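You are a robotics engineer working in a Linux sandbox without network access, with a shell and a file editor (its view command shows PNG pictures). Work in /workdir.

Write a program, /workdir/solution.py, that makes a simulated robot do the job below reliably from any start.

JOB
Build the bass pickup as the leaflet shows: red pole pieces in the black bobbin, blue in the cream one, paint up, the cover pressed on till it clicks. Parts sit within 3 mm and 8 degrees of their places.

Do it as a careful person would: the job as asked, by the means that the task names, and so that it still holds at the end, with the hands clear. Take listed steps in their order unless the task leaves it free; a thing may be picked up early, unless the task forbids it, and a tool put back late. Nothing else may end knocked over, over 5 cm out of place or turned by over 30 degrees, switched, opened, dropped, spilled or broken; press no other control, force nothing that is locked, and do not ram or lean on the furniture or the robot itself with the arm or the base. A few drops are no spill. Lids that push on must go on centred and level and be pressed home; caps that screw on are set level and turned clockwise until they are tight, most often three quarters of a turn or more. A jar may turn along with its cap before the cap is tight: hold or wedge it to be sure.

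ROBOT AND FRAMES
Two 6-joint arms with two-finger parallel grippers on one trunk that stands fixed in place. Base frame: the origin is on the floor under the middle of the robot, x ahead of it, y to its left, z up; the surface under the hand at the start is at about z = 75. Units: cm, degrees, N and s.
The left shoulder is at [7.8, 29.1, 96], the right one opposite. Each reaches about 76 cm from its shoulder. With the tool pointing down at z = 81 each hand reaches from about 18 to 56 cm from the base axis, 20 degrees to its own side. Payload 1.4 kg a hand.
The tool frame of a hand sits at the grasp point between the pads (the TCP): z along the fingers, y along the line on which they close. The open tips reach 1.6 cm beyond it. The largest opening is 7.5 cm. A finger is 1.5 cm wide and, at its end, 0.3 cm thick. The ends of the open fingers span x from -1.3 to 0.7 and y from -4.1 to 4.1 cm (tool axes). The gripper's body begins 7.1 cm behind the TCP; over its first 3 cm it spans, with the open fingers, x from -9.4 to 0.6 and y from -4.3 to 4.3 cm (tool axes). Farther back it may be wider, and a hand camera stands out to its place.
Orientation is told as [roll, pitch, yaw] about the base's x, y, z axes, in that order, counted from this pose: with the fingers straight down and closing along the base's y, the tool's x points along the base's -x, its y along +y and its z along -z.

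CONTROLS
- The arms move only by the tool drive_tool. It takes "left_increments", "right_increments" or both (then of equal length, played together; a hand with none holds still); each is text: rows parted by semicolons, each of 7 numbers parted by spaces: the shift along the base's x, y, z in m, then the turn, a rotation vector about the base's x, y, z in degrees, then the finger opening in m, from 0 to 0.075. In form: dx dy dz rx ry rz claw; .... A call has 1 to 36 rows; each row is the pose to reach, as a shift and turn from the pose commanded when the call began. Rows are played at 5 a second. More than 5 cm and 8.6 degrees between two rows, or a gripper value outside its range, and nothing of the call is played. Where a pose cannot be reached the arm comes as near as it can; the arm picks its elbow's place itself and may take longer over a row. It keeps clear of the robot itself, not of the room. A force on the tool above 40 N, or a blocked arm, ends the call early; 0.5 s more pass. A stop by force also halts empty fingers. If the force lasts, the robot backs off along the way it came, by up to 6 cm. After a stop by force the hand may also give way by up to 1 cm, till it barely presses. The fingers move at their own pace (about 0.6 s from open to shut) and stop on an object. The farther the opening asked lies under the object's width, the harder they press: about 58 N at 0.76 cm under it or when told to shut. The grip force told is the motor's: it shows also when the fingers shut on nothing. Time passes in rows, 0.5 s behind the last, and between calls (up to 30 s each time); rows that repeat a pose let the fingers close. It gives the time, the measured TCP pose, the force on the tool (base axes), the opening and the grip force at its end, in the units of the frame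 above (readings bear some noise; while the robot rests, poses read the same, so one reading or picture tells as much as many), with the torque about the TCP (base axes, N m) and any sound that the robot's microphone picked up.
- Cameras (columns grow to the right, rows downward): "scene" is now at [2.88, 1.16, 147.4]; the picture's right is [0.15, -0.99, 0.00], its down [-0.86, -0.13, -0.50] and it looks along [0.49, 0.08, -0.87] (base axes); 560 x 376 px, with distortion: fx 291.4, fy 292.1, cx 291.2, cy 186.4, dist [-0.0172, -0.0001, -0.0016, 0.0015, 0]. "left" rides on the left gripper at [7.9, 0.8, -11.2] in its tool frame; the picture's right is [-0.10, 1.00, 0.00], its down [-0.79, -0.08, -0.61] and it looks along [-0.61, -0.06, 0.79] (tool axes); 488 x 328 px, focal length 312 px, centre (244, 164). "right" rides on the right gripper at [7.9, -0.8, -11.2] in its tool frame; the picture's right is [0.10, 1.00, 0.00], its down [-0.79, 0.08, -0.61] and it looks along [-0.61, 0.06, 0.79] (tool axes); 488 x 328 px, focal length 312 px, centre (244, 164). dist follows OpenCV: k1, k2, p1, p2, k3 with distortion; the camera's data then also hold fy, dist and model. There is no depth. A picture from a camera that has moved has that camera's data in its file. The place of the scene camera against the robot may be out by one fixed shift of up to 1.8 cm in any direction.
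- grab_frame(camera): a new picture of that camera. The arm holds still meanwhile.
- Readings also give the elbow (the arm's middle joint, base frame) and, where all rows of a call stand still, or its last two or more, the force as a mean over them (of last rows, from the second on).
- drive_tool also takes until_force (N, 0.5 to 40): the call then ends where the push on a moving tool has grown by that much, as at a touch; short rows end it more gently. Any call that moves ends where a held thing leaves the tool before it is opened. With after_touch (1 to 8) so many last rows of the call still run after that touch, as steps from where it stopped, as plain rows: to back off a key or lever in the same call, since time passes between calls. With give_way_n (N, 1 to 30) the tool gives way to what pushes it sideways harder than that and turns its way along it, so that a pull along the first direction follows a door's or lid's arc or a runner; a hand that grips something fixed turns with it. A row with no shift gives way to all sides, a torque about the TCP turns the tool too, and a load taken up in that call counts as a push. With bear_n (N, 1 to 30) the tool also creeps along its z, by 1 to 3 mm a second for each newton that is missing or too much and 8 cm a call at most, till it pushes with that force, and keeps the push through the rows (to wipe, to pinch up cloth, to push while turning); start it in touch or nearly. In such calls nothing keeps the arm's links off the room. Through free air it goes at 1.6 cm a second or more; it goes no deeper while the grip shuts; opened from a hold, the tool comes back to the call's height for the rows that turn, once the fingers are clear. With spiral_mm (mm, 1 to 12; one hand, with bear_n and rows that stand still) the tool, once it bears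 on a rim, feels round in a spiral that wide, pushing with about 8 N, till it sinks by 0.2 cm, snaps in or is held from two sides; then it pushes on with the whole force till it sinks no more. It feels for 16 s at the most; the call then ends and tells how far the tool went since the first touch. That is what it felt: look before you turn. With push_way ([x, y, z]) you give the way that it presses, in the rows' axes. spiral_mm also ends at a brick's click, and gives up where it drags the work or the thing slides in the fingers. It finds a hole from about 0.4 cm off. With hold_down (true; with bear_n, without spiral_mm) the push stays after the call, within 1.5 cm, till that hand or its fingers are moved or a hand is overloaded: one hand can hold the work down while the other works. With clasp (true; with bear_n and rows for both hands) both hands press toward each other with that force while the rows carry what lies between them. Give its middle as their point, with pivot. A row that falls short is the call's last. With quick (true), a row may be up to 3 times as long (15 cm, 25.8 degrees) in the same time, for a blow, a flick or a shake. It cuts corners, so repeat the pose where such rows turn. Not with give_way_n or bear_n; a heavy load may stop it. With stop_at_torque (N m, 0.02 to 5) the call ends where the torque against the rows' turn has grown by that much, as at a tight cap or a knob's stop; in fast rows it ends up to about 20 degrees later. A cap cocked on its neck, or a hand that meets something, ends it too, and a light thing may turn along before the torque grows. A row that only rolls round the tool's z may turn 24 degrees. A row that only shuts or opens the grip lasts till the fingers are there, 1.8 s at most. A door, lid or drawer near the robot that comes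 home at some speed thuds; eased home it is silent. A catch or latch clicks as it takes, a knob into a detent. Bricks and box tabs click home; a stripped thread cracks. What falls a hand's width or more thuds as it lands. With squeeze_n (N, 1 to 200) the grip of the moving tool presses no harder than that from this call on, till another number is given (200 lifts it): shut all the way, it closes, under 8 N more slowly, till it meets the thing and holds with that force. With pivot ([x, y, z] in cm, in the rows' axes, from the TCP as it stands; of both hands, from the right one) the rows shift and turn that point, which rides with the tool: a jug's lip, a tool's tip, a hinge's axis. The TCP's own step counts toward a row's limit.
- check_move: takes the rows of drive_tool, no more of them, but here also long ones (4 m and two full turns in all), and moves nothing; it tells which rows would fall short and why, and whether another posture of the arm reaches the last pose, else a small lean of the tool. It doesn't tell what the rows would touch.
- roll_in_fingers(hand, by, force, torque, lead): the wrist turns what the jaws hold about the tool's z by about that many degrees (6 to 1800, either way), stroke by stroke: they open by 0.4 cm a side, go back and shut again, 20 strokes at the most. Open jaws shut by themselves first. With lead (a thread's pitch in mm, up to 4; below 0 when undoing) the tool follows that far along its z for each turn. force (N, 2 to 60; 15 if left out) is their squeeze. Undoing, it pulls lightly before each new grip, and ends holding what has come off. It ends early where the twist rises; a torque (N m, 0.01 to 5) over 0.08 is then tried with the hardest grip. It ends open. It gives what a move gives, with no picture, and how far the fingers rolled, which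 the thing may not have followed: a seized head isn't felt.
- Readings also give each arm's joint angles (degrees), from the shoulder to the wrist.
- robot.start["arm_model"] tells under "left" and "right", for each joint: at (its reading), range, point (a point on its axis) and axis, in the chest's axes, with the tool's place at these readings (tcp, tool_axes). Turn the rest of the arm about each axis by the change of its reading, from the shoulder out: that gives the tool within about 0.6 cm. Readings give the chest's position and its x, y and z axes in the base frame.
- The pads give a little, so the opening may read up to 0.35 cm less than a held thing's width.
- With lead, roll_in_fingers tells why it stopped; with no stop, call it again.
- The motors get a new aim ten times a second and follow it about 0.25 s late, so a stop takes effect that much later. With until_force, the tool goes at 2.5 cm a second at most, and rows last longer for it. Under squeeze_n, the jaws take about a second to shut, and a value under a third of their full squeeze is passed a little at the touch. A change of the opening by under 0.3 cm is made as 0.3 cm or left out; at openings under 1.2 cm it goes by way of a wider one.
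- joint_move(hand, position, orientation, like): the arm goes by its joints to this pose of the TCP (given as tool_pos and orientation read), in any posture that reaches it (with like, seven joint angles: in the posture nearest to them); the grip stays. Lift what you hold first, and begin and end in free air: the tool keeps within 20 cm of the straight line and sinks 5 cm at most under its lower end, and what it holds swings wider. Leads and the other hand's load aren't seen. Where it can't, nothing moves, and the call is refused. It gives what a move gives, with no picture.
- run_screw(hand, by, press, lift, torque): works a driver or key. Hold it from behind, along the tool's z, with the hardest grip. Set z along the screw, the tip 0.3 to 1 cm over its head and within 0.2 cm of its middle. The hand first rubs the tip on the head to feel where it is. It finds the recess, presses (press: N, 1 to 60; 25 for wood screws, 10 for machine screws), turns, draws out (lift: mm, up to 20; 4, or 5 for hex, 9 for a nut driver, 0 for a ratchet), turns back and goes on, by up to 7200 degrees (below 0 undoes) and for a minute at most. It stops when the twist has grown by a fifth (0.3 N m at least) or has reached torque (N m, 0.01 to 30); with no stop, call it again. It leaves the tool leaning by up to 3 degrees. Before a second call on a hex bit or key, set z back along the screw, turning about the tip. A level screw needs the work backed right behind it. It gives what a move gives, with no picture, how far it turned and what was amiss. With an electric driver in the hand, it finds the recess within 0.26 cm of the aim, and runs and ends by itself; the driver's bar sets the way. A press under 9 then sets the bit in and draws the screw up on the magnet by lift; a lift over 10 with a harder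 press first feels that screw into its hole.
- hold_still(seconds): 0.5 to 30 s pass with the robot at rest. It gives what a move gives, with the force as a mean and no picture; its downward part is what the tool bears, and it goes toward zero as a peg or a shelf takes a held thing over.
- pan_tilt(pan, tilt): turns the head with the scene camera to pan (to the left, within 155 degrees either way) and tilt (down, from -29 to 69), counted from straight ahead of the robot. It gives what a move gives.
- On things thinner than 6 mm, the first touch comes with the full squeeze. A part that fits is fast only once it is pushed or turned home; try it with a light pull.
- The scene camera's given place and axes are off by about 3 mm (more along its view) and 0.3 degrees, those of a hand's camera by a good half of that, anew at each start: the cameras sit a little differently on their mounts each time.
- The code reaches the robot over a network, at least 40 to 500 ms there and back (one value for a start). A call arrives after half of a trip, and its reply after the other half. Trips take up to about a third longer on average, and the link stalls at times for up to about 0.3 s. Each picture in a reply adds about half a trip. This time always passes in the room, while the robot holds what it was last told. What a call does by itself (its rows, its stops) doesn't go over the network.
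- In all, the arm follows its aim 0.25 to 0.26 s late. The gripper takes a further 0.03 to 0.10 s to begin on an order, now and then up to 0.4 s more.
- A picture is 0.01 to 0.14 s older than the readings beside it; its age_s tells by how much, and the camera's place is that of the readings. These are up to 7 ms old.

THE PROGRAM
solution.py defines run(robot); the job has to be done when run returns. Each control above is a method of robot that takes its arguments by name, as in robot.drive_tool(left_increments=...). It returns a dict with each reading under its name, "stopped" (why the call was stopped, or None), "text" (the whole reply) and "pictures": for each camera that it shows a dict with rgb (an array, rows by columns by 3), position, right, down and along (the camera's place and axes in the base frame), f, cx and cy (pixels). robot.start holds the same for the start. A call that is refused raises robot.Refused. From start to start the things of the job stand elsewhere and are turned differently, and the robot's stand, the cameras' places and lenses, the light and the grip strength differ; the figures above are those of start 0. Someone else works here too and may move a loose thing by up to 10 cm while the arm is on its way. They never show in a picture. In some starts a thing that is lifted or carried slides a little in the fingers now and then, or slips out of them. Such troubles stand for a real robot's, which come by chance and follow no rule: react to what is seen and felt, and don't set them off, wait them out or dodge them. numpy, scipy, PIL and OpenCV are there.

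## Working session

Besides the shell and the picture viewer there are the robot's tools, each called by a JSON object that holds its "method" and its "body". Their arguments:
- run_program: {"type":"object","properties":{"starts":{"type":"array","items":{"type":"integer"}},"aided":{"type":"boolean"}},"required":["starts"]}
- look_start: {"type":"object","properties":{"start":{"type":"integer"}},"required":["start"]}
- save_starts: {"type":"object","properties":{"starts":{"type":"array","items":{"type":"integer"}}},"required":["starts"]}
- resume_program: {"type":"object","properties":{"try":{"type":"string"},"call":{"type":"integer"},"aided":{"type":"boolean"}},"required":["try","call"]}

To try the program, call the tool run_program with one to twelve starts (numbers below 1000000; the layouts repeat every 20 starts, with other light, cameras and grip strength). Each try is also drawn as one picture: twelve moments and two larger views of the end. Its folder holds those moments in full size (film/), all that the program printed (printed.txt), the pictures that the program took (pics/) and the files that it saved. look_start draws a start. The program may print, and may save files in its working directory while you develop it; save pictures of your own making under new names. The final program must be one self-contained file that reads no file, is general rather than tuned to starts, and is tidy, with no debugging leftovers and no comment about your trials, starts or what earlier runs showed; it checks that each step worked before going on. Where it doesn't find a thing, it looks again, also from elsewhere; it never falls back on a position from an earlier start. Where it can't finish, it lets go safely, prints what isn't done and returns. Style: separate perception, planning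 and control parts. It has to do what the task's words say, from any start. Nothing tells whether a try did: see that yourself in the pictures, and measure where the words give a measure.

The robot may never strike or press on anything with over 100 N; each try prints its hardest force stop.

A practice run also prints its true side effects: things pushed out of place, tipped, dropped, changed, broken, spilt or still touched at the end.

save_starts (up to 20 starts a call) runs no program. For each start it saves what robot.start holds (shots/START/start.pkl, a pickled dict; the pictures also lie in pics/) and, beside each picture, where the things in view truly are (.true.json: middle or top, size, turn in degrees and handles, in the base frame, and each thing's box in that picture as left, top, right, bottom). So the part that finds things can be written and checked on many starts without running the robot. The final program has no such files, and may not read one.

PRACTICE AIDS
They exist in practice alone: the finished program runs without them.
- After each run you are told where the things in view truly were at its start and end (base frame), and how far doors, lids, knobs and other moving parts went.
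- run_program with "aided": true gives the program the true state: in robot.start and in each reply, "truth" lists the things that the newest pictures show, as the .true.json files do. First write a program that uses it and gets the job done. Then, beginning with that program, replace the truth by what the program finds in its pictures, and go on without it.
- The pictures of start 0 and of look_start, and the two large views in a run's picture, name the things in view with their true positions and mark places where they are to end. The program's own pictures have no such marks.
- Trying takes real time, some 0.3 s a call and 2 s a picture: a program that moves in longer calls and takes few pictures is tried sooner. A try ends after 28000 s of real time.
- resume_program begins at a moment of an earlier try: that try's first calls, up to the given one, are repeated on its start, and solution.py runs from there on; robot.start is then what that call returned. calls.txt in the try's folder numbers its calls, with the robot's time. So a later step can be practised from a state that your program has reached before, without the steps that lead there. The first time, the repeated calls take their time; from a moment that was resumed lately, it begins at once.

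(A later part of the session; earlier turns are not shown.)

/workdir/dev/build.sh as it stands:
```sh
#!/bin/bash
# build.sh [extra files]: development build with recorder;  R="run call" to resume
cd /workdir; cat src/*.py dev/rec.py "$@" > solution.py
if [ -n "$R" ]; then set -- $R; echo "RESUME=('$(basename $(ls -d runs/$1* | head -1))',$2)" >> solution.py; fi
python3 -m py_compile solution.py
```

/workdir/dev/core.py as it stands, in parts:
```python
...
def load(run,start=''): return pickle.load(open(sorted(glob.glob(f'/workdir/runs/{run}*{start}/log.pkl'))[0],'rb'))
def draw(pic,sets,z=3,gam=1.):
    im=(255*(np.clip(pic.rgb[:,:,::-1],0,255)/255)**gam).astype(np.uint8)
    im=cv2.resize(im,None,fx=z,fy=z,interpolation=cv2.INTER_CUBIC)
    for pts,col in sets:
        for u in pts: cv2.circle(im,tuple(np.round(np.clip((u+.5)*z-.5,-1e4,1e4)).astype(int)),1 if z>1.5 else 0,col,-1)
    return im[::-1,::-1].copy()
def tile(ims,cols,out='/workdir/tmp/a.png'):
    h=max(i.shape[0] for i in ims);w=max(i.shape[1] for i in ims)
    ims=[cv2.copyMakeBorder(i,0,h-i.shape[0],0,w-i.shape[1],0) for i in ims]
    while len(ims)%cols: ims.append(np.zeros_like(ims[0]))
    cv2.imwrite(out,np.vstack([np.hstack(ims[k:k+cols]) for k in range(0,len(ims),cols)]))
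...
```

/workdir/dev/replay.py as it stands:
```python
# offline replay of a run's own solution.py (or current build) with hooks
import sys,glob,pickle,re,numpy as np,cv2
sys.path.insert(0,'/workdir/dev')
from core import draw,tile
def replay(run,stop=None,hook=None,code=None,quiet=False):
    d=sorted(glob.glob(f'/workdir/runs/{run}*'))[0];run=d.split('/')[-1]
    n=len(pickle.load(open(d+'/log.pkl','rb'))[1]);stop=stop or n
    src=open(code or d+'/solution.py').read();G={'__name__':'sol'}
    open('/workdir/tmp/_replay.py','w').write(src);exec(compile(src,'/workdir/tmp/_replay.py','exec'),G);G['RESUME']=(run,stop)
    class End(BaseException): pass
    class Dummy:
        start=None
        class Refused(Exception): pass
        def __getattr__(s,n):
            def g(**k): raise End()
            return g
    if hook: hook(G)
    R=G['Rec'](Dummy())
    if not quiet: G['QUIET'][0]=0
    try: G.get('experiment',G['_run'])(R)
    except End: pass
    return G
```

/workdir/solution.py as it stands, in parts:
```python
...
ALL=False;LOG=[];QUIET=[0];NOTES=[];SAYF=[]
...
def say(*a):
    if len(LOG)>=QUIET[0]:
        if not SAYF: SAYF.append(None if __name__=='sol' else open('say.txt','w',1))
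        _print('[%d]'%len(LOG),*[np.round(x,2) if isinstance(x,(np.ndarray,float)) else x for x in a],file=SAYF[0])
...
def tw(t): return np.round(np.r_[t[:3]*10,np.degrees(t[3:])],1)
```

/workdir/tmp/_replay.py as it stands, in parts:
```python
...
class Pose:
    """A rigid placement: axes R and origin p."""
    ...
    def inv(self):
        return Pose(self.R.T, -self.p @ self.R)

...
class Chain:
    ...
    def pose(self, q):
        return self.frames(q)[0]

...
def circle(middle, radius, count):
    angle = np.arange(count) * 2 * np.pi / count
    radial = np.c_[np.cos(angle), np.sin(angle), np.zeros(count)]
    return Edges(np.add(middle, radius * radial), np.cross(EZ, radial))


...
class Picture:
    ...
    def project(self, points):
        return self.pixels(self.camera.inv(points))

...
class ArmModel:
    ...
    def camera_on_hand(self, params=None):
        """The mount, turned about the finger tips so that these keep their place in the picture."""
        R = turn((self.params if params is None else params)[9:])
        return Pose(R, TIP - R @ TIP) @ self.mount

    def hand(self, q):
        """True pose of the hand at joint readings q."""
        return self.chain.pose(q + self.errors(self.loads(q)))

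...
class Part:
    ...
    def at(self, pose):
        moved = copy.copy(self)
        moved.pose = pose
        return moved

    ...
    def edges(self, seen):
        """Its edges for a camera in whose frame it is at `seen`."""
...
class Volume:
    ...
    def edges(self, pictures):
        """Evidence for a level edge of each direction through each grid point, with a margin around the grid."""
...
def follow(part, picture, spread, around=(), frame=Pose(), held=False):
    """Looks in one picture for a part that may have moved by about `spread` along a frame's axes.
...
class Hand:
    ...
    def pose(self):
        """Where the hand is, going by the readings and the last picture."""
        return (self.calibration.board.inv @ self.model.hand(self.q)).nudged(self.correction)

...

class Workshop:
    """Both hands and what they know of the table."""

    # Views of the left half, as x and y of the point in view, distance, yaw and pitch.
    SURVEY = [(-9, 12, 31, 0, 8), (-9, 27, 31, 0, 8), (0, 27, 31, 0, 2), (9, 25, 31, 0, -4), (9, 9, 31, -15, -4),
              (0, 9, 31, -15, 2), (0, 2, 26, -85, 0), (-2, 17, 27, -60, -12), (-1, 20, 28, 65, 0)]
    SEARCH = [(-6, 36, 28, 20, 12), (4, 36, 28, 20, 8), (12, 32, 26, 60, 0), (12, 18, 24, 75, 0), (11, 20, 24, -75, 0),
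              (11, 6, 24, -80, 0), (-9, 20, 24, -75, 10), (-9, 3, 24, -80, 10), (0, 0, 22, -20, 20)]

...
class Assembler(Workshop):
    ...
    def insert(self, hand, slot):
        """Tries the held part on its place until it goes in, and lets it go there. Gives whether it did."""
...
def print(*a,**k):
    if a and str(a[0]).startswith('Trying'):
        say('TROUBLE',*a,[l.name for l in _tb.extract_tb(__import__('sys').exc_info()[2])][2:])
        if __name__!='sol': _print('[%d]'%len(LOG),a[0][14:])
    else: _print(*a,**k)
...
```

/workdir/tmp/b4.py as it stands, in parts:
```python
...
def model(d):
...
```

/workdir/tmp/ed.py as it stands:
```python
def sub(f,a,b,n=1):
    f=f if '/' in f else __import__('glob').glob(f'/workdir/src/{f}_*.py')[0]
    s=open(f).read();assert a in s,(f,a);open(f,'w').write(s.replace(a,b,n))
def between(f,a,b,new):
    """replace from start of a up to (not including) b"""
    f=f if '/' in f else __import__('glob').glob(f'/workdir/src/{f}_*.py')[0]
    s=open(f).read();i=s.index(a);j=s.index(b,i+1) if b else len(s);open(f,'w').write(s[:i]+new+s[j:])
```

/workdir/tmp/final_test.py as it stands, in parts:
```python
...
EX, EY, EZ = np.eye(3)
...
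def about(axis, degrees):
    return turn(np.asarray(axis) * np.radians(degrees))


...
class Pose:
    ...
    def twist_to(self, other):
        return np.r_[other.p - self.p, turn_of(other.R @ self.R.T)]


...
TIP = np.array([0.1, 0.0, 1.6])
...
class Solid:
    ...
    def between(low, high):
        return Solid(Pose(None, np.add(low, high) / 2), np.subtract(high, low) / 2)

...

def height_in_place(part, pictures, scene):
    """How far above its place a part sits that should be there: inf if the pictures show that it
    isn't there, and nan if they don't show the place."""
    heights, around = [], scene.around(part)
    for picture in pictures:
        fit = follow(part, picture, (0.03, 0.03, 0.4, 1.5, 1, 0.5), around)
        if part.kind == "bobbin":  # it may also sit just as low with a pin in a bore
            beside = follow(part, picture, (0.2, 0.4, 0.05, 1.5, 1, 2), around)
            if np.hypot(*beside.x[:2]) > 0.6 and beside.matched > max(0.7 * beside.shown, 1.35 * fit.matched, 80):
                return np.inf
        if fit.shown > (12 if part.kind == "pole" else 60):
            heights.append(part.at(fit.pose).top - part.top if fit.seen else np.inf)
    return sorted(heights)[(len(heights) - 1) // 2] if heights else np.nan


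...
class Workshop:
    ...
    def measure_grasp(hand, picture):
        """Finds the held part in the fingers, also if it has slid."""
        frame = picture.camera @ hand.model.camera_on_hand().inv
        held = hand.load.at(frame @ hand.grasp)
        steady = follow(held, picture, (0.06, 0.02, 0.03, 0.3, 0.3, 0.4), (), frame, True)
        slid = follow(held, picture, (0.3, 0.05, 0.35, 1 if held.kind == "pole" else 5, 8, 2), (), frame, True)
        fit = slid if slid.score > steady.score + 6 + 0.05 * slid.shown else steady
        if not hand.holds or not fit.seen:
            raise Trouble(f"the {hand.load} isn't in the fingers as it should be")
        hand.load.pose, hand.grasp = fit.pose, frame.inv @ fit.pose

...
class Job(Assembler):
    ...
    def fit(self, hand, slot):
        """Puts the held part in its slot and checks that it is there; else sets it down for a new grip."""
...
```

```bash
cd /workdir && sed -i 's/pic.rgb\[:,:,::-1\]/(pic.image.rgb if hasattr(pic,"image") else pic.rgb)[:,:,::-1]/' dev/core.py && cat > tmp/pv2.py <<'EOF'
import sys,pickle; sys.path.insert(0,'/workdir/dev')
import replay,numpy as np,cv2
run=sys.argv[1];out=[]
def hook(G):
    W=G['Workshop'];old=W.measure_grasp;Pose=G['Pose'];follow=G['follow']
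    def mg(hand,picture):
        n=len(G['LOG'])
        if hand.load.kind=='pole':
            frame=picture.camera@hand.model.camera_on_hand().inv
            held=hand.load.at(frame@hand.grasp)
            st=follow(held,picture,(0.06,0.02,0.03,0.3,0.3,0.4),(),frame,True)
            sl=follow(held,picture,(0.3,0.05,0.35,1,8,2),(),frame,True)
            top,ax=hand.grasp.p,hand.grasp.R[:,2]
            c=top+ax*((np.array([0.1,0,1.35])-top)@ax);res=[]
            for a in (-50,-25,25,50):
                R=G['about'](G['EY'],a);g=Pose(R,c-R@c)@hand.grasp
                f=follow(hand.load.at(frame@g),picture,(0.15,0.05,0.15,1,6,2),(),frame,True)
                res.append((a,f.score,f.matched,f.shown,f.x,picture.project(f.pose(hand.load.edges(picture.camera.inv@f.pose).points))))
            im=np.uint8(picture.rgb)
            cur=sl if sl.score>st.score+6+0.05*sl.shown else st
            b=max(res,key=lambda r:r[1])
            out.append(dict(run=run,n=n,st=(st.score,st.matched,st.shown),sl=(sl.score,sl.matched,sl.shown,sl.x),res=[r[:5] for r in res],
                pic=(im,b[5],picture.project(cur.pose(hand.load.edges(picture.camera.inv@cur.pose).points))) if b[1]>cur.score+3 else None,cur=cur.score))
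        old(hand,picture)
    W.measure_grasp=staticmethod(mg)
try: replay.replay(run,None,hook,quiet=True)
except BaseException as e: print(run,'ERR',repr(e))
pickle.dump(out,open(f'/workdir/tmp/pv_{run}.pkl','wb'))
EOF
sed -i "s|open('/workdir/tmp/_replay.py','w').write(src);||" dev/replay.py
ls -d runs/03[23]_*/log.pkl | cut -d/ -f2 | OMP_NUM_THREADS=1 OPENBLAS_NUM_THREADS=1 xargs -P2 -I{} sh -c 'python3 tmp/pv2.py {} 2>&1 | grep -v "^\[\|^The pickup" | head -3'; ls tmp/pv_* | wc -l
```

```text
Still running in the background as job /tmp/bash_jobs.1000/297bc4995451 (pid 9834).
```

```bash
cd /workdir; cat /tmp/bash_jobs.1000/297bc4995451/stdout | cut -c1-200; cat > tmp/pv3.py <<'EOF'
import sys,glob; sys.path.insert(0,'/workdir/dev')
from core import *
D=[o for f in sorted(glob.glob('/workdir/tmp/pv_0*.pkl')) for o in pickle.load(open(f,'rb'))]
g=np.array([max(r[1] for r in o['res'])-o['cur'] for o in D]);print(len(D),np.histogram(g,[-99,-3,0,2,4,6,8,10,14,20,99])[0])
ims=[]
for o in sorted(D,key=lambda o:o['cur']-max(r[1] for r in o['res']))[:24]:
    b=max(o['res'],key=lambda r:r[1])
    if not o['pic']: break
    print(o['run'][4:],o['n'],'st',round(o['st'][0]),'cur',round(o['cur']),'piv',b[0],round(b[1]),b[2],b[3],np.round(np.degrees(b[4][4])))
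    im,p1,p0=o['pic'];c=p0.mean(0);z=3;w,h=56,74
    x0,y0=int(c[0]-w/2),int(c[1]-h/2)
    crop=cv2.resize((255*(im[y0:y0+h,x0:x0+w,::-1]/255.)**.6).astype(np.uint8),None,fx=z,fy=z,interpolation=cv2.INTER_CUBIC)
    for pts,col in ((p1,(0,255,0)),(p0,(255,255,0))):
        for u in pts: cv2.circle(crop,tuple(np.round((u-[x0,y0]+.5)*z-.5).astype(int)),0,col,-1)
    crop=crop[::-1,::-1].copy();cv2.putText(crop,f"{o['run'][9:]}:{o['n']}",(3,14),0,0.5,(0,255,255),1);ims.append(crop)
tile(ims,8)
EOF
python3 tmp/pv3.py
```

```text
21
1214 [130 498 303 150  61  34  18  12   3   5]
start155 114 st 15 cur 15 piv 25 40 33 37 6.0
start155 111 st 18 cur 18 piv 50 43 35 38 -6.0
start155 116 st 19 cur 19 piv 25 42 34 37 6.0
start155 118 st 17 cur 17 piv 50 39 32 37 -4.0
start155 120 st 17 cur 17 piv 50 39 32 37 -4.0
start155 109 st 21 cur 21 piv 50 41 33 37 -7.0
start155 122 st 19 cur 19 piv 50 38 31 37 -4.0
start156 262 st 15 cur 15 piv 25 29 24 27 -3.0
start145 138 st 23 cur 23 piv -50 37 26 27 1.0
start119 232 st 11 cur 11 piv -50 24 26 31 -0.0
start155 554 st 0 cur 0 piv 25 13 23 27 -0.0
start136 154 st 26 cur 26 piv -50 38 26 28 0.0
start136 239 st 23 cur 23 piv -50 36 29 34 3.0
start101 241 st 6 cur 6 piv 50 18 53 60 -12.0
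start155 403 st 25 cur 25 piv -25 36 19 22 -0.0
start156 367 st 21 cur 21 piv 25 32 32 38 6.0
start156 239 st 26 cur 26 piv -50 37 24 28 8.0
start155 201 st 25 cur 25 piv 25 36 21 22 0.0
start146 200 st 25 cur 25 piv -50 35 26 29 2.0
start155 345 st 24 cur 24 piv 25 34 26 33 -4.0
start112 243 st 16 cur 26 piv -50 36 25 29 -0.0
start119 228 st 27 cur 27 piv -50 37 33 34 2.0
start135 400 st 1 cur 1 piv 25 11 19 23 1.0
start101 114 st 22 cur 22 piv -50 32 18 22 3.0
```

View /workdir/tmp/a.png

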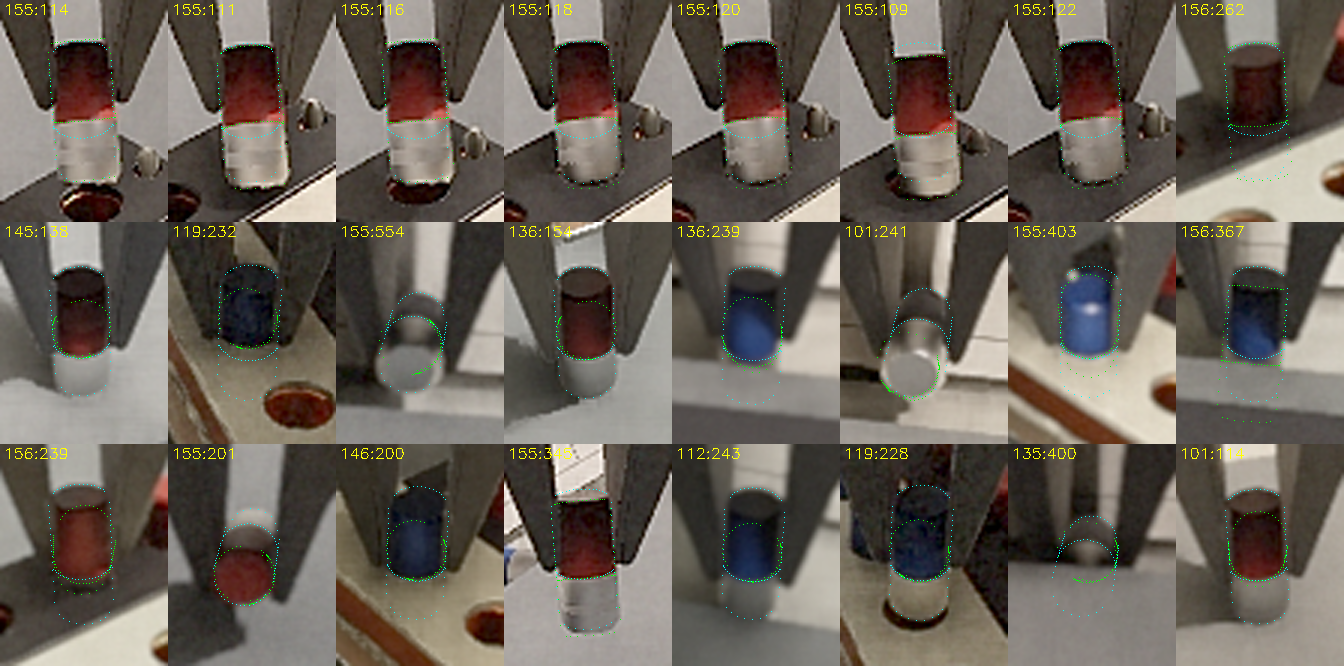

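```bash
cd /workdir && cat > tmp/t9c.py <<'EOF'
import sys; sys.path.insert(0,'/workdir/tmp')
from ed import *
between('i','        held = hand.load.at(frame @ hand.grasp)\n','        if not hand.holds','''        fit = follow_held(hand.load.at(hand.grasp), picture, frame)
''')
sub('f','''def height_in_place(''','''def follow_held(part, picture, hand):
    """Looks for a part, posed in the frame of the hand that holds it. It most likely sits as it did,
    but it may have slid, and a pole piece may have swung round between the pads."""
    def look(grasp, spread):
        return follow(part.at(hand @ grasp), picture, spread, (), hand, True)
    steady = look(part.pose, (0.06, 0.02, 0.03, 0.3, 0.3, 0.4))
    slid = look(part.pose, (0.3, 0.05, 0.35, 1 if part.kind == "pole" else 5, 8, 2))
    best = slid if slid.score > steady.score + 6 + 0.05 * slid.shown else steady
    if ALL or best is slid or best.share < 0.6 or np.abs(best.x[:3]).max() > 0.05: say('grasp', 'SLID' * (best is slid), tw(best.x), best.matched, best.shown, round(getattr(best, 'paint', 0), 2), round(steady.score), round(slid.score), tw(slid.x))
    if part.kind != "pole":
        return best
    pinched = part.pose(part.pose.inv(TIP - 0.25 * EZ) * EZ)
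    swung = max((look(Pose(R, pinched - R @ pinched) @ part.pose, (0.15, 0.05, 0.15, 1, 6, 2))
                 for R in (about(EY, -30), about(EY, 30))), key=lambda fit: fit.score)
    if swung.score > best.score + 15: say('SWUNG', tw(part.pose.twist_to(hand.inv @ swung.pose)), round(swung.score), round(best.score))
    return swung if swung.score > best.score + 15 else best


def height_in_place(''')
EOF
python3 tmp/t9c.py && python3 dev/final.py tmp/final_test.py && dev/build.sh && sed -n '/def measure_grasp/,/def find_board/p' src/i_workshop.py && python3 - <<'EOF' 2>&1 | grep -v "^  " | tail -12 | cut -c1-150
import sys; sys.path.insert(0,'/workdir/dev')
import replay
replay.replay('033_start155',110,None,code='solution.py')
EOF
```

```text
unused ['run']
attrs never read set()
leftovers ['extra'] 2461 lines
    def measure_grasp(hand, picture):
        """Finds the held part in the fingers, also if it has slid."""
        frame = picture.camera @ hand.model.camera_on_hand().inv
        fit = follow_held(hand.load.at(hand.grasp), picture, frame)
        if not hand.holds or not fit.seen:
            raise Trouble(f"the {hand.load} isn't in the fingers as it should be")
        hand.load.pose, hand.grasp = fit.pose, frame.inv @ fit.pose

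    def find_board(self, hand):
[94] pick error [-0.82  0.39 -1.59] lag 0.37 thrust -0.8
[96] track [-0.1 -0.1  0.2 -0.   0.   0. ] 74 79 0.76
[96] pick error [ 0.05 -0.17  1.  ] lag 1.89 thrust -1.9
[103] trial [-0.7  1.9  8.2  0.  -0.   0.3] lag 2.0
[105] trial [ 0.4 -0.5  3.3 -0.1 -0.   0.1] lag 2.56
[107] PECK [ 1.78 -1.25 11.  ] sunk 0.93 lag 4.69 [-0.5 -0.7 -0. ] aim [0. 0.]
[107]    ray [ 0.7  -0.31]
[109] grasp  [-0.9 -0.  -0.1  0.  -0.  -0. ] 16 33 0.57 20 21 [ 5.4 -0.2  0.5  0.2  3.5 -0.4]
[109] SWUNG [-1.6 -0.2  1.2  0.1 30.9 -0.2] 41 20
[109] PECK [-4.84  2.44 13.53] sunk -1.1 lag 4.55 [18.  23.6  0.1] aim [-0.15  0.09]
[109]    ray [-3.24  1.02]
[110] TROUBLE Trying again: ('diverged', 110, 'drive_tool', 'grab_frame'). ['fetch', 'fit', 'set_down', 'look', 'snap', 'g']
```

{"method": "run_program", "body": {"starts": [130,175,195,161,163,168,171,172,173,174,177,178]}}

```text
start 130: the program ran to its end; ended at 555 s after 307 calls; force stops 0; side effects: none; picture: runs/034_start130/film.png
truly, at the start (base frame, cm): wound bobbin middle [50.4, 19.5, 76.6], turned -90.0 degrees; pole piece middle [36.3, 17.5, 77.0], turned 175.0 degrees; pole piece middle [49.3, 28.8, 77.0], turned -75.0 degrees; pole piece middle [47.4, 18.2, 77.0], turned -148.0 degrees; pole piece middle [51.5, 6.5, 77.0], turned 56.0 degrees; wound bobbin middle [43.5, 26.9, 76.6], turned -115.0 degrees; pole piece middle [32.5, -20.6, 76.1], turned 45.0 degrees; pole piece middle [50.6, 2.9, 77.0], turned 107.0 degrees; pole piece middle [39.5, -28.4, 76.1], turned -104.0 degrees; pickup cover middle [48.2, -13.5, 77.0], turned -90.0 degrees; pickup baseplate middle [44.2, 3.0, 76.9], turned -90.0 degrees; pickup work board middle [44.2, 3.0, 75.9], turned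 -90.0 degrees; pickup leaflet middle [65.0, -14.5, 88.1], turned -89.0 degrees
truly, at the end (base frame, cm): wound bobbin middle [45.4, 3.0, 76.8], turned -90.0 degrees; pole piece middle [45.4, 4.0, 77.3], turned 103.0 degrees; pole piece middle [45.3, 0.1, 77.3], turned -116.0 degrees; pole piece middle [45.4, 2.1, 77.3], turned 117.0 degrees; pole piece middle [45.3, 5.9, 77.3], turned 22.0 degrees; wound bobbin middle [43.0, 3.0, 76.8], turned 90.0 degrees; pole piece middle [42.9, 2.0, 77.3], turned 97.0 degrees; pole piece middle [42.9, 0.2, 77.3], turned 69.0 degrees; pole piece middle [43.0, 5.8, 77.3], turned -62.0 degrees; pole piece middle [43.0, 4.0, 77.3], turned 79.0 degrees; pickup cover middle [44.2, 3.0, 77.3], turned -90.0 degrees
truly, parts that move: adding machine nine key slides from 0 (shut) to 3 (open) mm: -0 at the start, -0 to -0 on the way, -0 at the end; adding machine seven key slides from 0 (shut) to 3 (open) mm: -0 at the start, -0 to -0 on the way, -0 at the end; adding machine eight key slides from 0 (shut) to 3 (open) mm: -0 at the start, -0 to -0 on the way, -0 at the end; hole punch chad tray slides from 0 (shut) to 120 (open) mm: 0 at the start, 0 to 0 on the way, 0 at the end; adding machine clear key slides from 0 (shut) to 3 (open) mm: -0 at the start, -0 to -0 on the way, -0 at the end
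The pickup is built.

start 175: the program ran to its end; ended at 1375 s after 527 calls; force stops 0; side effects: none; picture: runs/034_start175/film.png
truly, at the start (base frame, cm): wound bobbin middle [61.5, 22.0, 76.7], turned -160.0 degrees; pole piece middle [54.8, 20.3, 77.0], turned -27.0 degrees; pole piece middle [48.1, 27.1, 76.1], turned 110.0 degrees; pole piece middle [56.9, 13.6, 77.0], turned -124.0 degrees; pole piece middle [56.1, 9.7, 77.0], turned 117.0 degrees; wound bobbin middle [47.5, 21.9, 76.6], turned 155.0 degrees; pole piece middle [60.8, -4.2, 75.5], turned -90.0 degrees; pole piece middle [42.6, -29.2, 75.5], turned 179.0 degrees; pole piece middle [37.4, -13.7, 76.1], turned 132.0 degrees; pole piece middle [37.5, -19.9, 75.5], turned 90.0 degrees; pickup cover middle [51.1, -29.9, 76.8], turned 34.0 degrees; pickup baseplate middle [49.2, -2.0, 76.9], turned -90.0 degrees; pickup work board middle [49.2, -2.0, 75.9], turned -90.0 degrees; pickup leaflet middle [70.0, -11.0, 88.1], turned -90.0 degrees
truly, at the end (base frame, cm): wound bobbin middle [50.4, -2.0, 76.8], turned 90.0 degrees; pole piece middle [50.4, -4.9, 77.3], turned 77.0 degrees; wound bobbin middle [48.1, -2.1, 76.8], turned 90.0 degrees; pole piece middle [48.1, -4.9, 77.3], turned -73.0 degrees; pole piece middle [48.1, -1.1, 77.3], turned -60.0 degrees; pole piece middle [48.1, -3.0, 77.3], turned -89.0 degrees; pickup cover middle [49.2, -2.1, 77.3], turned 90.0 degrees
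truly, parts that move: adding machine plus key slides from 0 (shut) to 3 (open) mm: -0 at the start, -0 to -0 on the way, -0 at the end; adding machine minus key slides from 0 (shut) to 3 (open) mm: -0 at the start, -0 to -0 on the way, -0 at the end; adding machine total key slides from 0 (shut) to 3 (open) mm: -0 at the start, -0 to -0 on the way, -0 at the end
[469] the black cover isn't where it was.
The pickup is built.

start 195: the program ran to its end; ended at 965 s after 448 calls; force stops 0; side effects: none; picture: runs/034_start195/film.png
truly, at the start (base frame, cm): wound bobbin middle [61.5, 22.0, 76.7], turned -160.0 degrees; pole piece middle [54.8, 20.3, 77.0], turned -27.0 degrees; pole piece middle [48.1, 27.1, 76.1], turned 110.0 degrees; pole piece middle [56.9, 13.6, 77.0], turned -124.0 degrees; pole piece middle [56.1, 9.7, 77.0], turned 117.0 degrees; wound bobbin middle [47.5, 21.9, 76.6], turned 155.0 degrees; pole piece middle [60.8, -4.2, 75.5], turned -90.0 degrees; pole piece middle [42.6, -29.2, 75.5], turned 179.0 degrees; pole piece middle [37.4, -13.7, 76.1], turned 132.0 degrees; pole piece middle [37.5, -19.9, 75.5], turned 90.0 degrees; pickup cover middle [51.1, -29.9, 76.8], turned 34.0 degrees; pickup baseplate middle [49.2, -2.0, 76.9], turned -90.0 degrees; pickup work board middle [49.2, -2.0, 75.9], turned -90.0 degrees; pickup leaflet middle [70.0, -11.0, 88.1], turned -90.0 degrees
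truly, at the end (base frame, cm): wound bobbin middle [50.4, -1.9, 76.8], turned 90.0 degrees; pole piece middle [50.3, -4.8, 77.3], turned 77.0 degrees; wound bobbin middle [48.0, -2.0, 76.8], turned 90.0 degrees; pole piece middle [48.1, -4.8, 77.3], turned -72.0 degrees; pole piece middle [48.0, -1.0, 77.3], turned -56.0 degrees; pole piece middle [48.0, 0.9, 77.3], turned 141.0 degrees; pole piece middle [48.0, -3.0, 77.3], turned -90.0 degrees; pickup cover middle [49.2, -2.0, 77.3], turned 90.0 degrees
truly, parts that move: adding machine plus key slides from 0 (shut) to 3 (open) mm: -0 at the start, -0 to -0 on the way, -0 at the end; adding machine minus key slides from 0 (shut) to 3 (open) mm: -0 at the start, -0 to -0 on the way, -0 at the end; hole punch chad tray slides from 0 (shut) to 120 (open) mm: 0 at the start, 0 to 0 on the way, 0 at the end
[267] the blue pole isn't in the fingers as it should be.
The pickup is built.

start 161: the program ran to its end; ended at 666 s after 320 calls; force stops 0; side effects: none; picture: runs/034_start161/film.png
truly, at the start (base frame, cm): wound bobbin middle [44.4, 26.4, 76.3], turned -98.0 degrees; pole piece middle [51.2, 26.3, 76.1], turned -39.0 degrees; pole piece middle [53.8, 21.5, 77.0], turned 98.0 degrees; pole piece middle [40.3, 17.2, 77.0], turned 171.0 degrees; pole piece middle [59.1, 2.5, 77.0], turned 28.0 degrees; wound bobbin middle [50.0, 14.5, 76.6], turned -90.0 degrees; pole piece middle [38.8, -9.5, 77.0], turned -16.0 degrees; pole piece middle [37.6, -3.8, 75.5], turned 87.0 degrees; pole piece middle [43.5, -31.9, 76.1], turned 131.0 degrees; pole piece middle [60.8, -11.5, 75.5], turned 88.0 degrees; pickup cover middle [53.2, -18.5, 77.0], turned -90.0 degrees;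 pickup baseplate middle [49.2, -2.0, 76.9], turned -90.0 degrees; pickup work board middle [49.2, -2.0, 75.9], turned -90.0 degrees; pickup leaflet middle [70.0, -11.0, 88.1], turned -90.0 degrees
truly, at the end (base frame, cm): wound bobbin middle [50.4, -1.9, 76.8], turned 90.0 degrees; pole piece middle [50.3, -4.8, 77.3], turned -71.0 degrees; pole piece middle [50.4, -2.9, 77.3], turned 70.0 degrees; pole piece middle [50.3, -1.0, 77.3], turned 157.0 degrees; pole piece middle [61.7, 2.6, 75.5], turned 0.0 degrees; wound bobbin middle [48.1, -2.0, 76.8], turned -90.0 degrees; pole piece middle [38.8, -9.5, 77.0], turned -16.0 degrees; pole piece middle [37.6, -3.8, 75.5], turned 87.0 degrees; pole piece middle [43.5, -31.9, 76.1], turned 131.0 degrees; pole piece middle [60.8, -11.5, 75.5], turned 88.0 degrees; pickup cover middle [53.2, -18.5, 77.0], turned -90.0 degrees
truly, parts that move: adding machine plus key slides from 0 (shut) to 3 (open) mm: -0 at the start, -0 to -0 on the way, -0 at the end; adding machine seven key slides from 0 (shut) to 3 (open) mm: -0 at the start, -0 to -0 on the way, -0 at the end; adding machine eight key slides from 0 (shut) to 3 (open) mm: -0 at the start, -0 to -0 on the way, -0 at the end; hole punch chad tray slides from 0 (shut) to 120 (open) mm: 0 at the start, 0 to 0 on the way, 0 at the end
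[162] the fingers don't close on the red pole alone.
[169] the red pole can't be gripped.
[219] the red pole can't be gripped.
[219] the red pole can't be gripped.
[219] the red pole can't be gripped.
[269] the red pole can't be gripped.
[269] the red pole can't be gripped.
[269] the red pole can't be gripped.
[319] the red pole can't be gripped.
Not done: red pole not fitted, blue pole not fitted, blue pole not fitted, blue pole not fitted, blue pole not fitted, black cover not fitted, cover not latched.

start 163: the program ran to its end; ended at 961 s after 470 calls; force stops 0; side effects: none; picture: runs/034_start163/film.png
truly, at the start (base frame, cm): wound bobbin middle [48.7, 33.7, 76.6], turned -19.0 degrees; pole piece middle [35.7, 30.0, 77.0], turned 113.0 degrees; pole piece middle [49.8, 28.0, 77.0], turned -144.0 degrees; pole piece middle [36.9, 34.9, 76.1], turned -121.0 degrees; pole piece middle [55.8, 19.9, 75.5], turned 94.0 degrees; wound bobbin middle [45.0, 24.5, 76.6], turned -90.0 degrees; pole piece middle [34.3, 8.6, 77.0], turned 162.0 degrees; pole piece middle [38.3, -22.7, 76.1], turned -14.0 degrees; pole piece middle [32.4, -21.2, 76.1], turned -100.0 degrees; pole piece middle [48.3, -20.1, 76.1], turned -175.0 degrees; pickup cover middle [48.2, -8.5, 77.0], turned -90.0 degrees; pickup baseplate middle [44.2, 8.0, 76.9], turned -90.0 degrees; pickup work board middle [44.2, 8.0, 75.9], turned -90.0 degrees; paper roll middle [62.5, 25.5, 77.8], turned 180.0 degrees; pickup leaflet middle [64.5, -2.0, 88.1], turned -89.0 degrees; staple strip middle [63.0, 34.0, 75.5], turned -90.0 degrees
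truly, at the end (base frame, cm): wound bobbin middle [45.3, 8.0, 76.8], turned -90.0 degrees; pole piece middle [45.3, 5.2, 77.3], turned 9.0 degrees; pole piece middle [45.4, 7.1, 77.3], turned 127.0 degrees; pole piece middle [45.3, 9.0, 77.3], turned 80.0 degrees; pole piece middle [45.3, 10.9, 77.3], turned 24.0 degrees; wound bobbin middle [43.0, 8.1, 76.8], turned 90.0 degrees; pole piece middle [43.0, 10.9, 77.3], turned 126.0 degrees; pole piece middle [43.0, 9.0, 77.3], turned 20.0 degrees; pole piece middle [43.0, 5.2, 77.3], turned -60.0 degrees; pole piece middle [43.0, 7.1, 77.3], turned -143.0 degrees; pickup cover middle [44.2, 8.0, 77.3], turned -90.0 degrees
truly, parts that move: adding machine zero key slides from 0 (shut) to 3 (open) mm: -0 at the start, -0 to -0 on the way, -0 at the end; adding machine one key slides from 0 (shut) to 3 (open) mm: -0 at the start, -0 to -0 on the way, -0 at the end
The pickup is built.

start 168: the program ran to its end; ended at 901 s after 383 calls; force stops 0; side effects: none; picture: runs/034_start168/film.png
truly, at the start (base frame, cm): wound bobbin middle [38.0, 24.8, 75.6], turned 136.0 degrees; pole piece middle [35.8, 9.1, 77.0], turned -45.0 degrees; pole piece middle [36.5, 14.5, 77.0], turned 158.0 degrees; pole piece middle [51.2, 18.0, 77.0], turned -87.0 degrees; pole piece middle [32.5, -1.8, 76.1], turned 125.0 degrees; wound bobbin middle [46.1, 13.4, 76.6], turned 59.0 degrees; pole piece middle [38.4, -18.1, 77.0], turned -90.0 degrees; pole piece middle [40.0, -30.5, 77.0], turned 65.0 degrees; pole piece middle [55.8, -25.0, 75.5], turned 91.0 degrees; pole piece middle [36.7, -32.1, 77.0], turned 115.0 degrees; pickup cover middle [48.2, -23.5, 77.0], turned -90.0 degrees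; pickup baseplate middle [44.2, -7.0, 76.9], turned -90.0 degrees; pickup work board middle [44.2, -7.0, 75.9], turned -90.0 degrees; pickup leaflet middle [65.0, -16.0, 88.1], turned -90.0 degrees; label cassette middle [67.0, 42.0, 77.4], turned -90.0 degrees; parcel middle [64.2, 62.0, 78.5], turned -90.0 degrees
truly, at the end (base frame, cm): wound bobbin middle [45.4, -7.1, 76.8], turned 90.0 degrees; pole piece middle [45.4, -6.1, 77.3], turned -56.0 degrees; pole piece middle [45.4, -4.2, 77.3], turned 129.0 degrees; pole piece middle [45.4, -9.9, 77.3], turned -124.0 degrees; pole piece middle [45.4, -8.0, 77.3], turned 137.0 degrees; wound bobbin middle [43.0, -7.0, 76.8], turned -90.0 degrees; pole piece middle [43.1, -7.9, 77.3], turned -34.0 degrees; pole piece middle [43.0, -4.2, 77.3], turned 176.0 degrees; pole piece middle [43.0, -9.9, 77.3], turned 25.0 degrees; pole piece middle [43.0, -6.1, 77.3], turned -148.0 degrees; pickup cover middle [44.2, -7.0, 77.3], turned -90.0 degrees
The pickup is built.

start 171: the program ran to its end; ended at 814 s after 420 calls; force stops 0; side effects: none; picture: runs/034_start171/film.png
truly, at the start (base frame, cm): wound bobbin middle [35.5, 23.4, 76.6], turned -15.0 degrees; pole piece middle [31.8, 32.3, 76.1], turned -90.0 degrees; pole piece middle [36.7, 27.7, 77.0], turned -170.0 degrees; pole piece middle [23.9, 22.7, 77.0], turned -132.0 degrees; wound bobbin middle [45.7, 19.5, 76.2], turned -94.0 degrees; pole piece middle [24.1, -6.3, 77.0], turned -75.0 degrees; pole piece middle [44.6, -19.1, 77.0], turned 69.0 degrees; pickup cover middle [31.4, -27.0, 76.6], turned -27.0 degrees; pickup baseplate middle [34.2, 3.0, 76.9], turned -90.0 degrees; pickup work board middle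 [34.2, 3.0, 75.9], turned -90.0 degrees; paper roll middle [52.5, 20.5, 77.8], turned 180.0 degrees; pickup leaflet middle [56.0, -8.7, 88.1], turned -90.0 degrees; staple strip middle [53.0, 29.0, 75.5], turned -90.0 degrees; pencil middle [59.0, 37.5, 75.3], turned -90.0 degrees; pencil middle [59.0, 39.9, 75.3], turned -90.0 degrees; pencil middle [59.0, 42.3, 75.3], turned -90.0 degrees
truly, at the end (base frame, cm): wound bobbin middle [35.4, 3.0, 76.8], turned -90.0 degrees; pole piece middle [35.5, 2.1, 77.3], turned -169.0 degrees; pole piece middle [35.5, 0.2, 77.3], turned 101.0 degrees; pole piece middle [35.4, 3.9, 77.3], turned 178.0 degrees; pole piece middle [35.4, 5.9, 77.3], turned 73.0 degrees; wound bobbin middle [33.0, 3.0, 76.8], turned 90.0 degrees; pole piece middle [33.0, 3.9, 77.3], turned -31.0 degrees; pole piece middle [33.0, 5.9, 77.3], turned 123.0 degrees; pole piece middle [33.0, 2.0, 77.3], turned -136.0 degrees; pole piece middle [33.0, 0.1, 77.3], turned -54.0 degrees; pickup cover middle [34.2, 3.0, 77.3], turned 90.0 degrees; staple strip middle [53.0, 29.0, 75.5], turned -90.0 degrees; letter middle [56.8, -45.0, 75.2], turned -178.0 degrees; letter middle [56.8, -45.0, 75.1], turned 180.0 degrees; label cassette middle [57.0, 52.0, 77.4], turned -90.0 degrees; paper roll middle [52.5, 20.5, 77.8], turned 180.0 degrees
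truly, parts that move: adding machine plus key slides from 0 (shut) to 3 (open) mm: -0 at the start, -0 to -0 on the way, -0 at the end; adding machine minus key slides from 0 (shut) to 3 (open) mm: -0 at the start, -0 to -0 on the way, -0 at the end; adding machine nine key slides from 0 (shut) to 3 (open) mm: -0 at the start, -0 to -0 on the way, -0 at the end
The pickup is built.

start 172: the program ran to its end; ended at 808 s after 432 calls; force stops 0; side effects: none; picture: runs/034_start172/film.png
truly, at the start (base frame, cm): wound bobbin middle [46.4, 24.2, 76.1], turned 96.0 degrees; pole piece middle [23.9, 24.3, 77.0], turned -81.0 degrees; pole piece middle [34.2, 32.9, 76.1], turned 130.0 degrees; pole piece middle [27.2, 27.0, 77.0], turned -16.0 degrees; pole piece middle [27.0, 9.7, 77.0], turned -144.0 degrees; wound bobbin middle [27.3, 36.0, 75.6], turned 57.0 degrees; pole piece middle [43.4, -21.5, 77.0], turned -20.0 degrees; pole piece middle [44.4, 0.0, 77.0], turned 175.0 degrees; pickup cover middle [34.2, -26.7, 76.6], turned -97.0 degrees; pickup baseplate middle [34.2, 3.0, 76.9], turned -90.0 degrees; pickup work board middle [34.2, 3.0, 75.9], turned -90.0 degrees; pickup leaflet middle [55.7, -10.5, 88.1], turned -93.0 degrees; paper roll middle [52.5, 20.5, 77.8], turned 180.0 degrees; staple strip middle [53.0, 29.0, 75.5], turned -90.0 degrees; pencil middle [59.0, 37.5, 75.3], turned -90.0 degrees
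truly, at the end (base frame, cm): wound bobbin middle [35.5, 3.0, 76.8], turned 90.0 degrees; pole piece middle [35.4, 3.9, 77.3], turned -121.0 degrees; pole piece middle [35.5, 0.1, 77.3], turned 46.0 degrees; pole piece middle [35.4, 2.0, 77.3], turned -82.0 degrees; pole piece middle [35.5, 5.8, 77.3], turned -169.0 degrees; wound bobbin middle [33.1, 3.0, 76.8], turned -90.0 degrees; pole piece middle [33.1, 3.9, 77.3], turned -123.0 degrees; pole piece middle [33.1, 0.1, 77.3], turned 82.0 degrees; pole piece middle [33.1, 5.8, 77.3], turned -41.0 degrees; pole piece middle [33.1, 2.0, 77.3], turned -128.0 degrees; pickup cover middle [34.2, 3.0, 77.3], turned -90.0 degrees; staple strip middle [53.0, 29.0, 75.5], turned -90.0 degrees; label cassette middle [57.0, 52.0, 77.4], turned -90.0 degrees; paper roll middle [52.5, 20.5, 77.8], turned 180.0 degrees; pencil middle [59.0, 42.3, 75.3], turned -90.0 degrees; pencil middle [59.0, 39.9, 75.3], turned -90.0 degrees
truly, parts that move: adding machine minus key slides from 0 (shut) to 3 (open) mm: -0 at the start, -0 to -0 on the way, -0 at the end; adding machine clear key slides from 0 (shut) to 3 (open) mm: -0 at the start, -0 to -0 on the way, -0 at the end
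[67] the left hand was stopped: stopped in row 12 (left hand): the held thing left the tool; the commanded pose is now the measured one.
[139] the left hand was stopped: stopped in row 15 (left hand): the held thing left the tool; the commanded pose is now the measured one.
The pickup is built.

start 173: the program ran to its end; ended at 571 s after 304 calls; force stops 0; side effects: none; picture: runs/034_start173/film.png
truly, at the start (base frame, cm): wound bobbin middle [36.7, 31.8, 76.2], turned 94.0 degrees; pole piece middle [30.1, 28.6, 77.0], turned -95.0 degrees; pole piece middle [43.1, 18.5, 77.0], turned 50.0 degrees; pole piece middle [36.2, 19.0, 77.0], turned 150.0 degrees; pole piece middle [42.8, 13.7, 77.0], turned -88.0 degrees; wound bobbin middle [41.0, 23.6, 76.6], turned -168.0 degrees; pole piece middle [26.9, -22.5, 77.0], turned -141.0 degrees; pole piece middle [41.6, -21.5, 77.0], turned -19.0 degrees; pole piece middle [28.4, -26.2, 76.1], turned -142.0 degrees; pole piece middle [38.5, -20.5, 77.0], turned -161.0 degrees; pickup cover middle [38.2, -13.5, 77.0], turned -90.0 degrees; pickup baseplate middle [34.2, 3.0, 76.9], turned -90.0 degrees; pickup work board middle [34.2, 3.0, 75.9], turned -90.0 degrees; pickup leaflet middle [55.6, -7.2, 88.1], turned -89.0 degrees; label cassette middle [57.0, 52.0, 77.4], turned -90.0 degrees; paper roll middle [52.5, 20.5, 77.8], turned 180.0 degrees
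truly, at the end (base frame, cm): wound bobbin middle [35.4, 3.0, 76.8], turned -90.0 degrees; pole piece middle [35.3, 0.1, 77.3], turned -167.0 degrees; pole piece middle [35.3, 3.9, 77.3], turned -65.0 degrees; pole piece middle [35.3, 2.0, 77.3], turned 112.0 degrees; pole piece middle [35.3, 5.8, 77.3], turned -74.0 degrees; wound bobbin middle [33.0, 3.0, 76.8], turned 90.0 degrees; pole piece middle [33.1, 3.9, 77.3], turned -78.0 degrees; pole piece middle [33.0, 0.1, 77.3], turned -29.0 degrees; pole piece middle [33.1, 5.8, 77.3], turned -55.0 degrees; pole piece middle [33.0, 2.0, 77.3], turned -85.0 degrees; pickup cover middle [34.2, 3.0, 77.3], turned -90.0 degrees; staple strip middle [53.0, 29.0, 75.5], turned -90.0 degrees; label cassette middle [57.0, 52.0, 77.4], turned -90.0 degrees; letter middle [56.8, -45.0, 75.2], turned -178.0 degrees; letter middle [56.8, -45.0, 75.1], turned 180.0 degrees; paper roll middle [52.5, 20.5, 77.8], turned 180.0 degrees
truly, parts that move: adding machine total key slides from 0 (shut) to 3 (open) mm: -0 at the start, -0 to -0 on the way, -0 at the end; adding machine zero key slides from 0 (shut) to 3 (open) mm: -0 at the start, -0 to -0 on the way, -0 at the end; adding machine one key slides from 0 (shut) to 3 (open) mm: -0 at the start, -0 to -0 on the way, -0 at the end; adding machine two key slides from 0 (shut) to 3 (open) mm: -0 at the start, -0 to -0 on the way, -0 at the end; heavy stapler lever turns from 0 (shut) to 32 (open) degrees: -0 at the start, -0 to -0 on the way, -0 at the end
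The pickup is built.

start 174: the program ran to its end; ended at 915 s after 432 calls; force stops 0; side effects: none; picture: runs/034_start174/film.png
truly, at the start (base frame, cm): wound bobbin middle [42.8, 15.2, 76.6], turned -13.0 degrees; pole piece middle [25.8, 12.6, 77.0], turned -144.0 degrees; pole piece middle [28.3, 27.0, 76.1], turned 100.0 degrees; pole piece middle [41.0, 22.7, 77.0], turned -158.0 degrees; pole piece middle [25.1, -0.7, 77.0], turned 117.0 degrees; wound bobbin middle [35.0, 14.5, 76.6], turned -90.0 degrees; pole piece middle [31.9, -29.2, 75.5], turned 176.0 degrees; pole piece middle [23.9, -17.9, 77.0], turned -85.0 degrees; pole piece middle [31.3, -32.5, 76.1], turned 55.0 degrees; pickup cover middle [38.2, -18.5, 77.0], turned -90.0 degrees; pickup baseplate middle [34.2, -2.0, 76.9], turned -90.0 degrees; pickup work board middle [34.2, -2.0, 75.9], turned -90.0 degrees; pickup leaflet middle [55.7, -11.4, 88.1], turned -90.0 degrees; paper roll middle [52.5, 15.5, 77.8], turned 180.0 degrees; staple strip middle [53.0, 24.0, 75.5], turned -90.0 degrees; adding machine zero key middle [67.9, -25.1, 78.1], slid to -0.0 (shut 0.0, open 0.3)
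truly, at the end (base frame, cm): wound bobbin middle [35.4, -2.0, 76.8], turned -90.0 degrees; pole piece middle [35.4, -1.1, 77.3], turned -179.0 degrees; pole piece middle [35.4, -4.9, 77.3], turned -4.0 degrees; pole piece middle [35.4, -3.0, 77.3], turned 150.0 degrees; pole piece middle [35.4, 0.8, 77.3], turned 100.0 degrees; wound bobbin middle [33.0, -2.1, 76.8], turned -90.0 degrees; pole piece middle [33.0, -1.2, 77.3], turned -56.0 degrees; pole piece middle [33.0, -4.9, 77.3], turned -50.0 degrees; pickup cover middle [34.2, -2.1, 77.3], turned -90.0 degrees; label cassette middle [57.0, 47.0, 77.4], turned -90.0 degrees; staple strip middle [53.0, 24.0, 75.5], turned -90.0 degrees; pencil middle [59.0, 39.7, 75.3], turned -90.0 degrees; pencil middle [59.0, 37.3, 75.3], turned -90.0 degrees; letter middle [56.8, -50.0, 75.2], turned -178.0 degrees; letter middle [56.8, -50.0, 75.1], turned 180.0 degrees; pencil middle [59.0, 34.9, 75.3], turned -90.0 degrees
truly, parts that move: adding machine zero key slides from 0 (shut) to 3 (open) mm: -0 at the start, -0 to -0 on the way, -0 at the end; adding machine one key slides from 0 (shut) to 3 (open) mm: -0 at the start, -0 to -0 on the way, -0 at the end; adding machine two key slides from 0 (shut) to 3 (open) mm: -0 at the start, -0 to -0 on the way, -0 at the end
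[321] the right hand doesn't get to the blue pole.
The pickup is built.

start 177: the program ran to its end; ended at 690 s after 370 calls; force stops 0; side effects: none; picture: runs/034_start177/film.png
truly, at the start (base frame, cm): wound bobbin middle [41.8, 29.1, 75.6], turned -41.0 degrees; pole piece middle [57.2, 10.2, 76.1], turned 51.0 degrees; pole piece middle [53.2, 17.0, 77.0], turned -133.0 degrees; pole piece middle [34.7, 7.9, 77.0], turned 22.0 degrees; pole piece middle [50.6, -5.6, 77.0], turned 123.0 degrees; wound bobbin middle [46.6, 10.2, 76.6], turned 25.0 degrees; pole piece middle [46.8, -34.1, 75.5], turned -180.0 degrees; pole piece middle [43.9, -36.1, 76.1], turned 110.0 degrees; pole piece middle [33.2, -19.7, 76.1], turned 35.0 degrees; pole piece middle [34.3, -35.5, 76.1], turned -142.0 degrees; pickup cover middle [48.2, -23.5, 77.0], turned -90.0 degrees; pickup baseplate middle [44.2, -7.0, 76.9], turned -90.0 degrees; pickup work board middle [44.2, -7.0, 75.9], turned -90.0 degrees; pickup leaflet middle [65.0, -16.0, 88.1], turned -90.0 degrees; label cassette middle [67.0, 42.0, 77.4], turned -90.0 degrees; parcel middle [64.2, 62.0, 78.5], turned -90.0 degrees
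truly, at the end (base frame, cm): wound bobbin middle [45.4, -7.0, 76.8], turned -90.0 degrees; pole piece middle [45.4, -4.1, 77.3], turned -29.0 degrees; pole piece middle [45.4, -6.1, 77.3], turned 33.0 degrees; pole piece middle [45.4, -8.0, 77.3], turned 155.0 degrees; wound bobbin middle [43.0, -7.0, 76.8], turned -90.0 degrees; pole piece middle [43.0, -8.0, 77.3], turned 105.0 degrees; pole piece middle [43.1, -6.1, 77.3], turned 171.0 degrees; pickup cover middle [44.2, -7.0, 77.3], turned -90.0 degrees
truly, parts that move: adding machine total key slides from 0 (shut) to 3 (open) mm: -0 at the start, -0 to -0 on the way, -0 at the end; adding machine zero key slides from 0 (shut) to 3 (open) mm: -0 at the start, -0 to -0 on the way, -0 at the end
The pickup is built.

start 178: the program ran to its end; ended at 678 s after 340 calls; force stops 0; side effects: none; picture: runs/034_start178/film.png
truly, at the start (base frame, cm): wound bobbin middle [40.5, 10.8, 76.6], turned 11.0 degrees; pole piece middle [53.1, 7.0, 76.1], turned 108.0 degrees; pole piece middle [51.8, 14.9, 76.1], turned -92.0 degrees; pole piece middle [38.1, 2.6, 77.0], turned -4.0 degrees; wound bobbin middle [39.8, 19.5, 76.4], turned -166.0 degrees; pole piece middle [27.5, -33.1, 76.1], turned 155.0 degrees; pole piece middle [27.1, -29.3, 76.1], turned 39.0 degrees; pole piece middle [27.3, -23.3, 76.1], turned 26.0 degrees; pole piece middle [29.9, -34.6, 76.1], turned -12.0 degrees; pickup cover middle [43.2, -23.5, 77.0], turned -90.0 degrees; pickup baseplate middle [39.2, -7.0, 76.9], turned -90.0 degrees; pickup work board middle [39.2, -7.0, 75.9], turned -90.0 degrees; pickup leaflet middle [59.4, -15.0, 88.1], turned -90.0 degrees; paper roll middle [57.5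, 10.5, 77.8], turned 180.0 degrees; staple strip middle [58.0, 19.0, 75.5], turned -90.0 degrees; adding machine zero key middle [72.8, -30.1, 78.1], slid to -0.0 (shut 0.0, open 0.3)
truly, at the end (base frame, cm): wound bobbin middle [40.4, -7.0, 76.8], turned -90.0 degrees; pole piece middle [40.4, -4.1, 77.3], turned 90.0 degrees; pole piece middle [40.4, -9.9, 77.3], turned -124.0 degrees; pole piece middle [40.4, -6.0, 77.3], turned 179.0 degrees; pole piece middle [40.4, -8.0, 77.3], turned 57.0 degrees; wound bobbin middle [38.0, -7.0, 76.8], turned 90.0 degrees; pole piece middle [38.0, -6.1, 77.3], turned -145.0 degrees; pole piece middle [38.0, -4.2, 77.3], turned 105.0 degrees; pole piece middle [38.0, -9.8, 77.3], turned 86.0 degrees; pole piece middle [38.0, -8.0, 77.3], turned 122.0 degrees; pickup cover middle [39.2, -7.0, 77.3], turned -90.0 degrees; pickup baseplate middle [39.2, -7.0, 76.9], turned -90.0 degrees
truly, parts that move: adding machine zero key slides from 0 (shut) to 3 (open) mm: -0 at the start, -0 to -0 on the way, -0 at the end; adding machine total key slides from 0 (shut) to 3 (open) mm: -0 at the start, -0 to -0 on the way, -0 at the end; adding machine one key slides from 0 (shut) to 3 (open) mm: -0 at the start, -0 to -0 on the way, -0 at the end
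[74] the cream bobbin isn't where it was.
The pickup is built.
```

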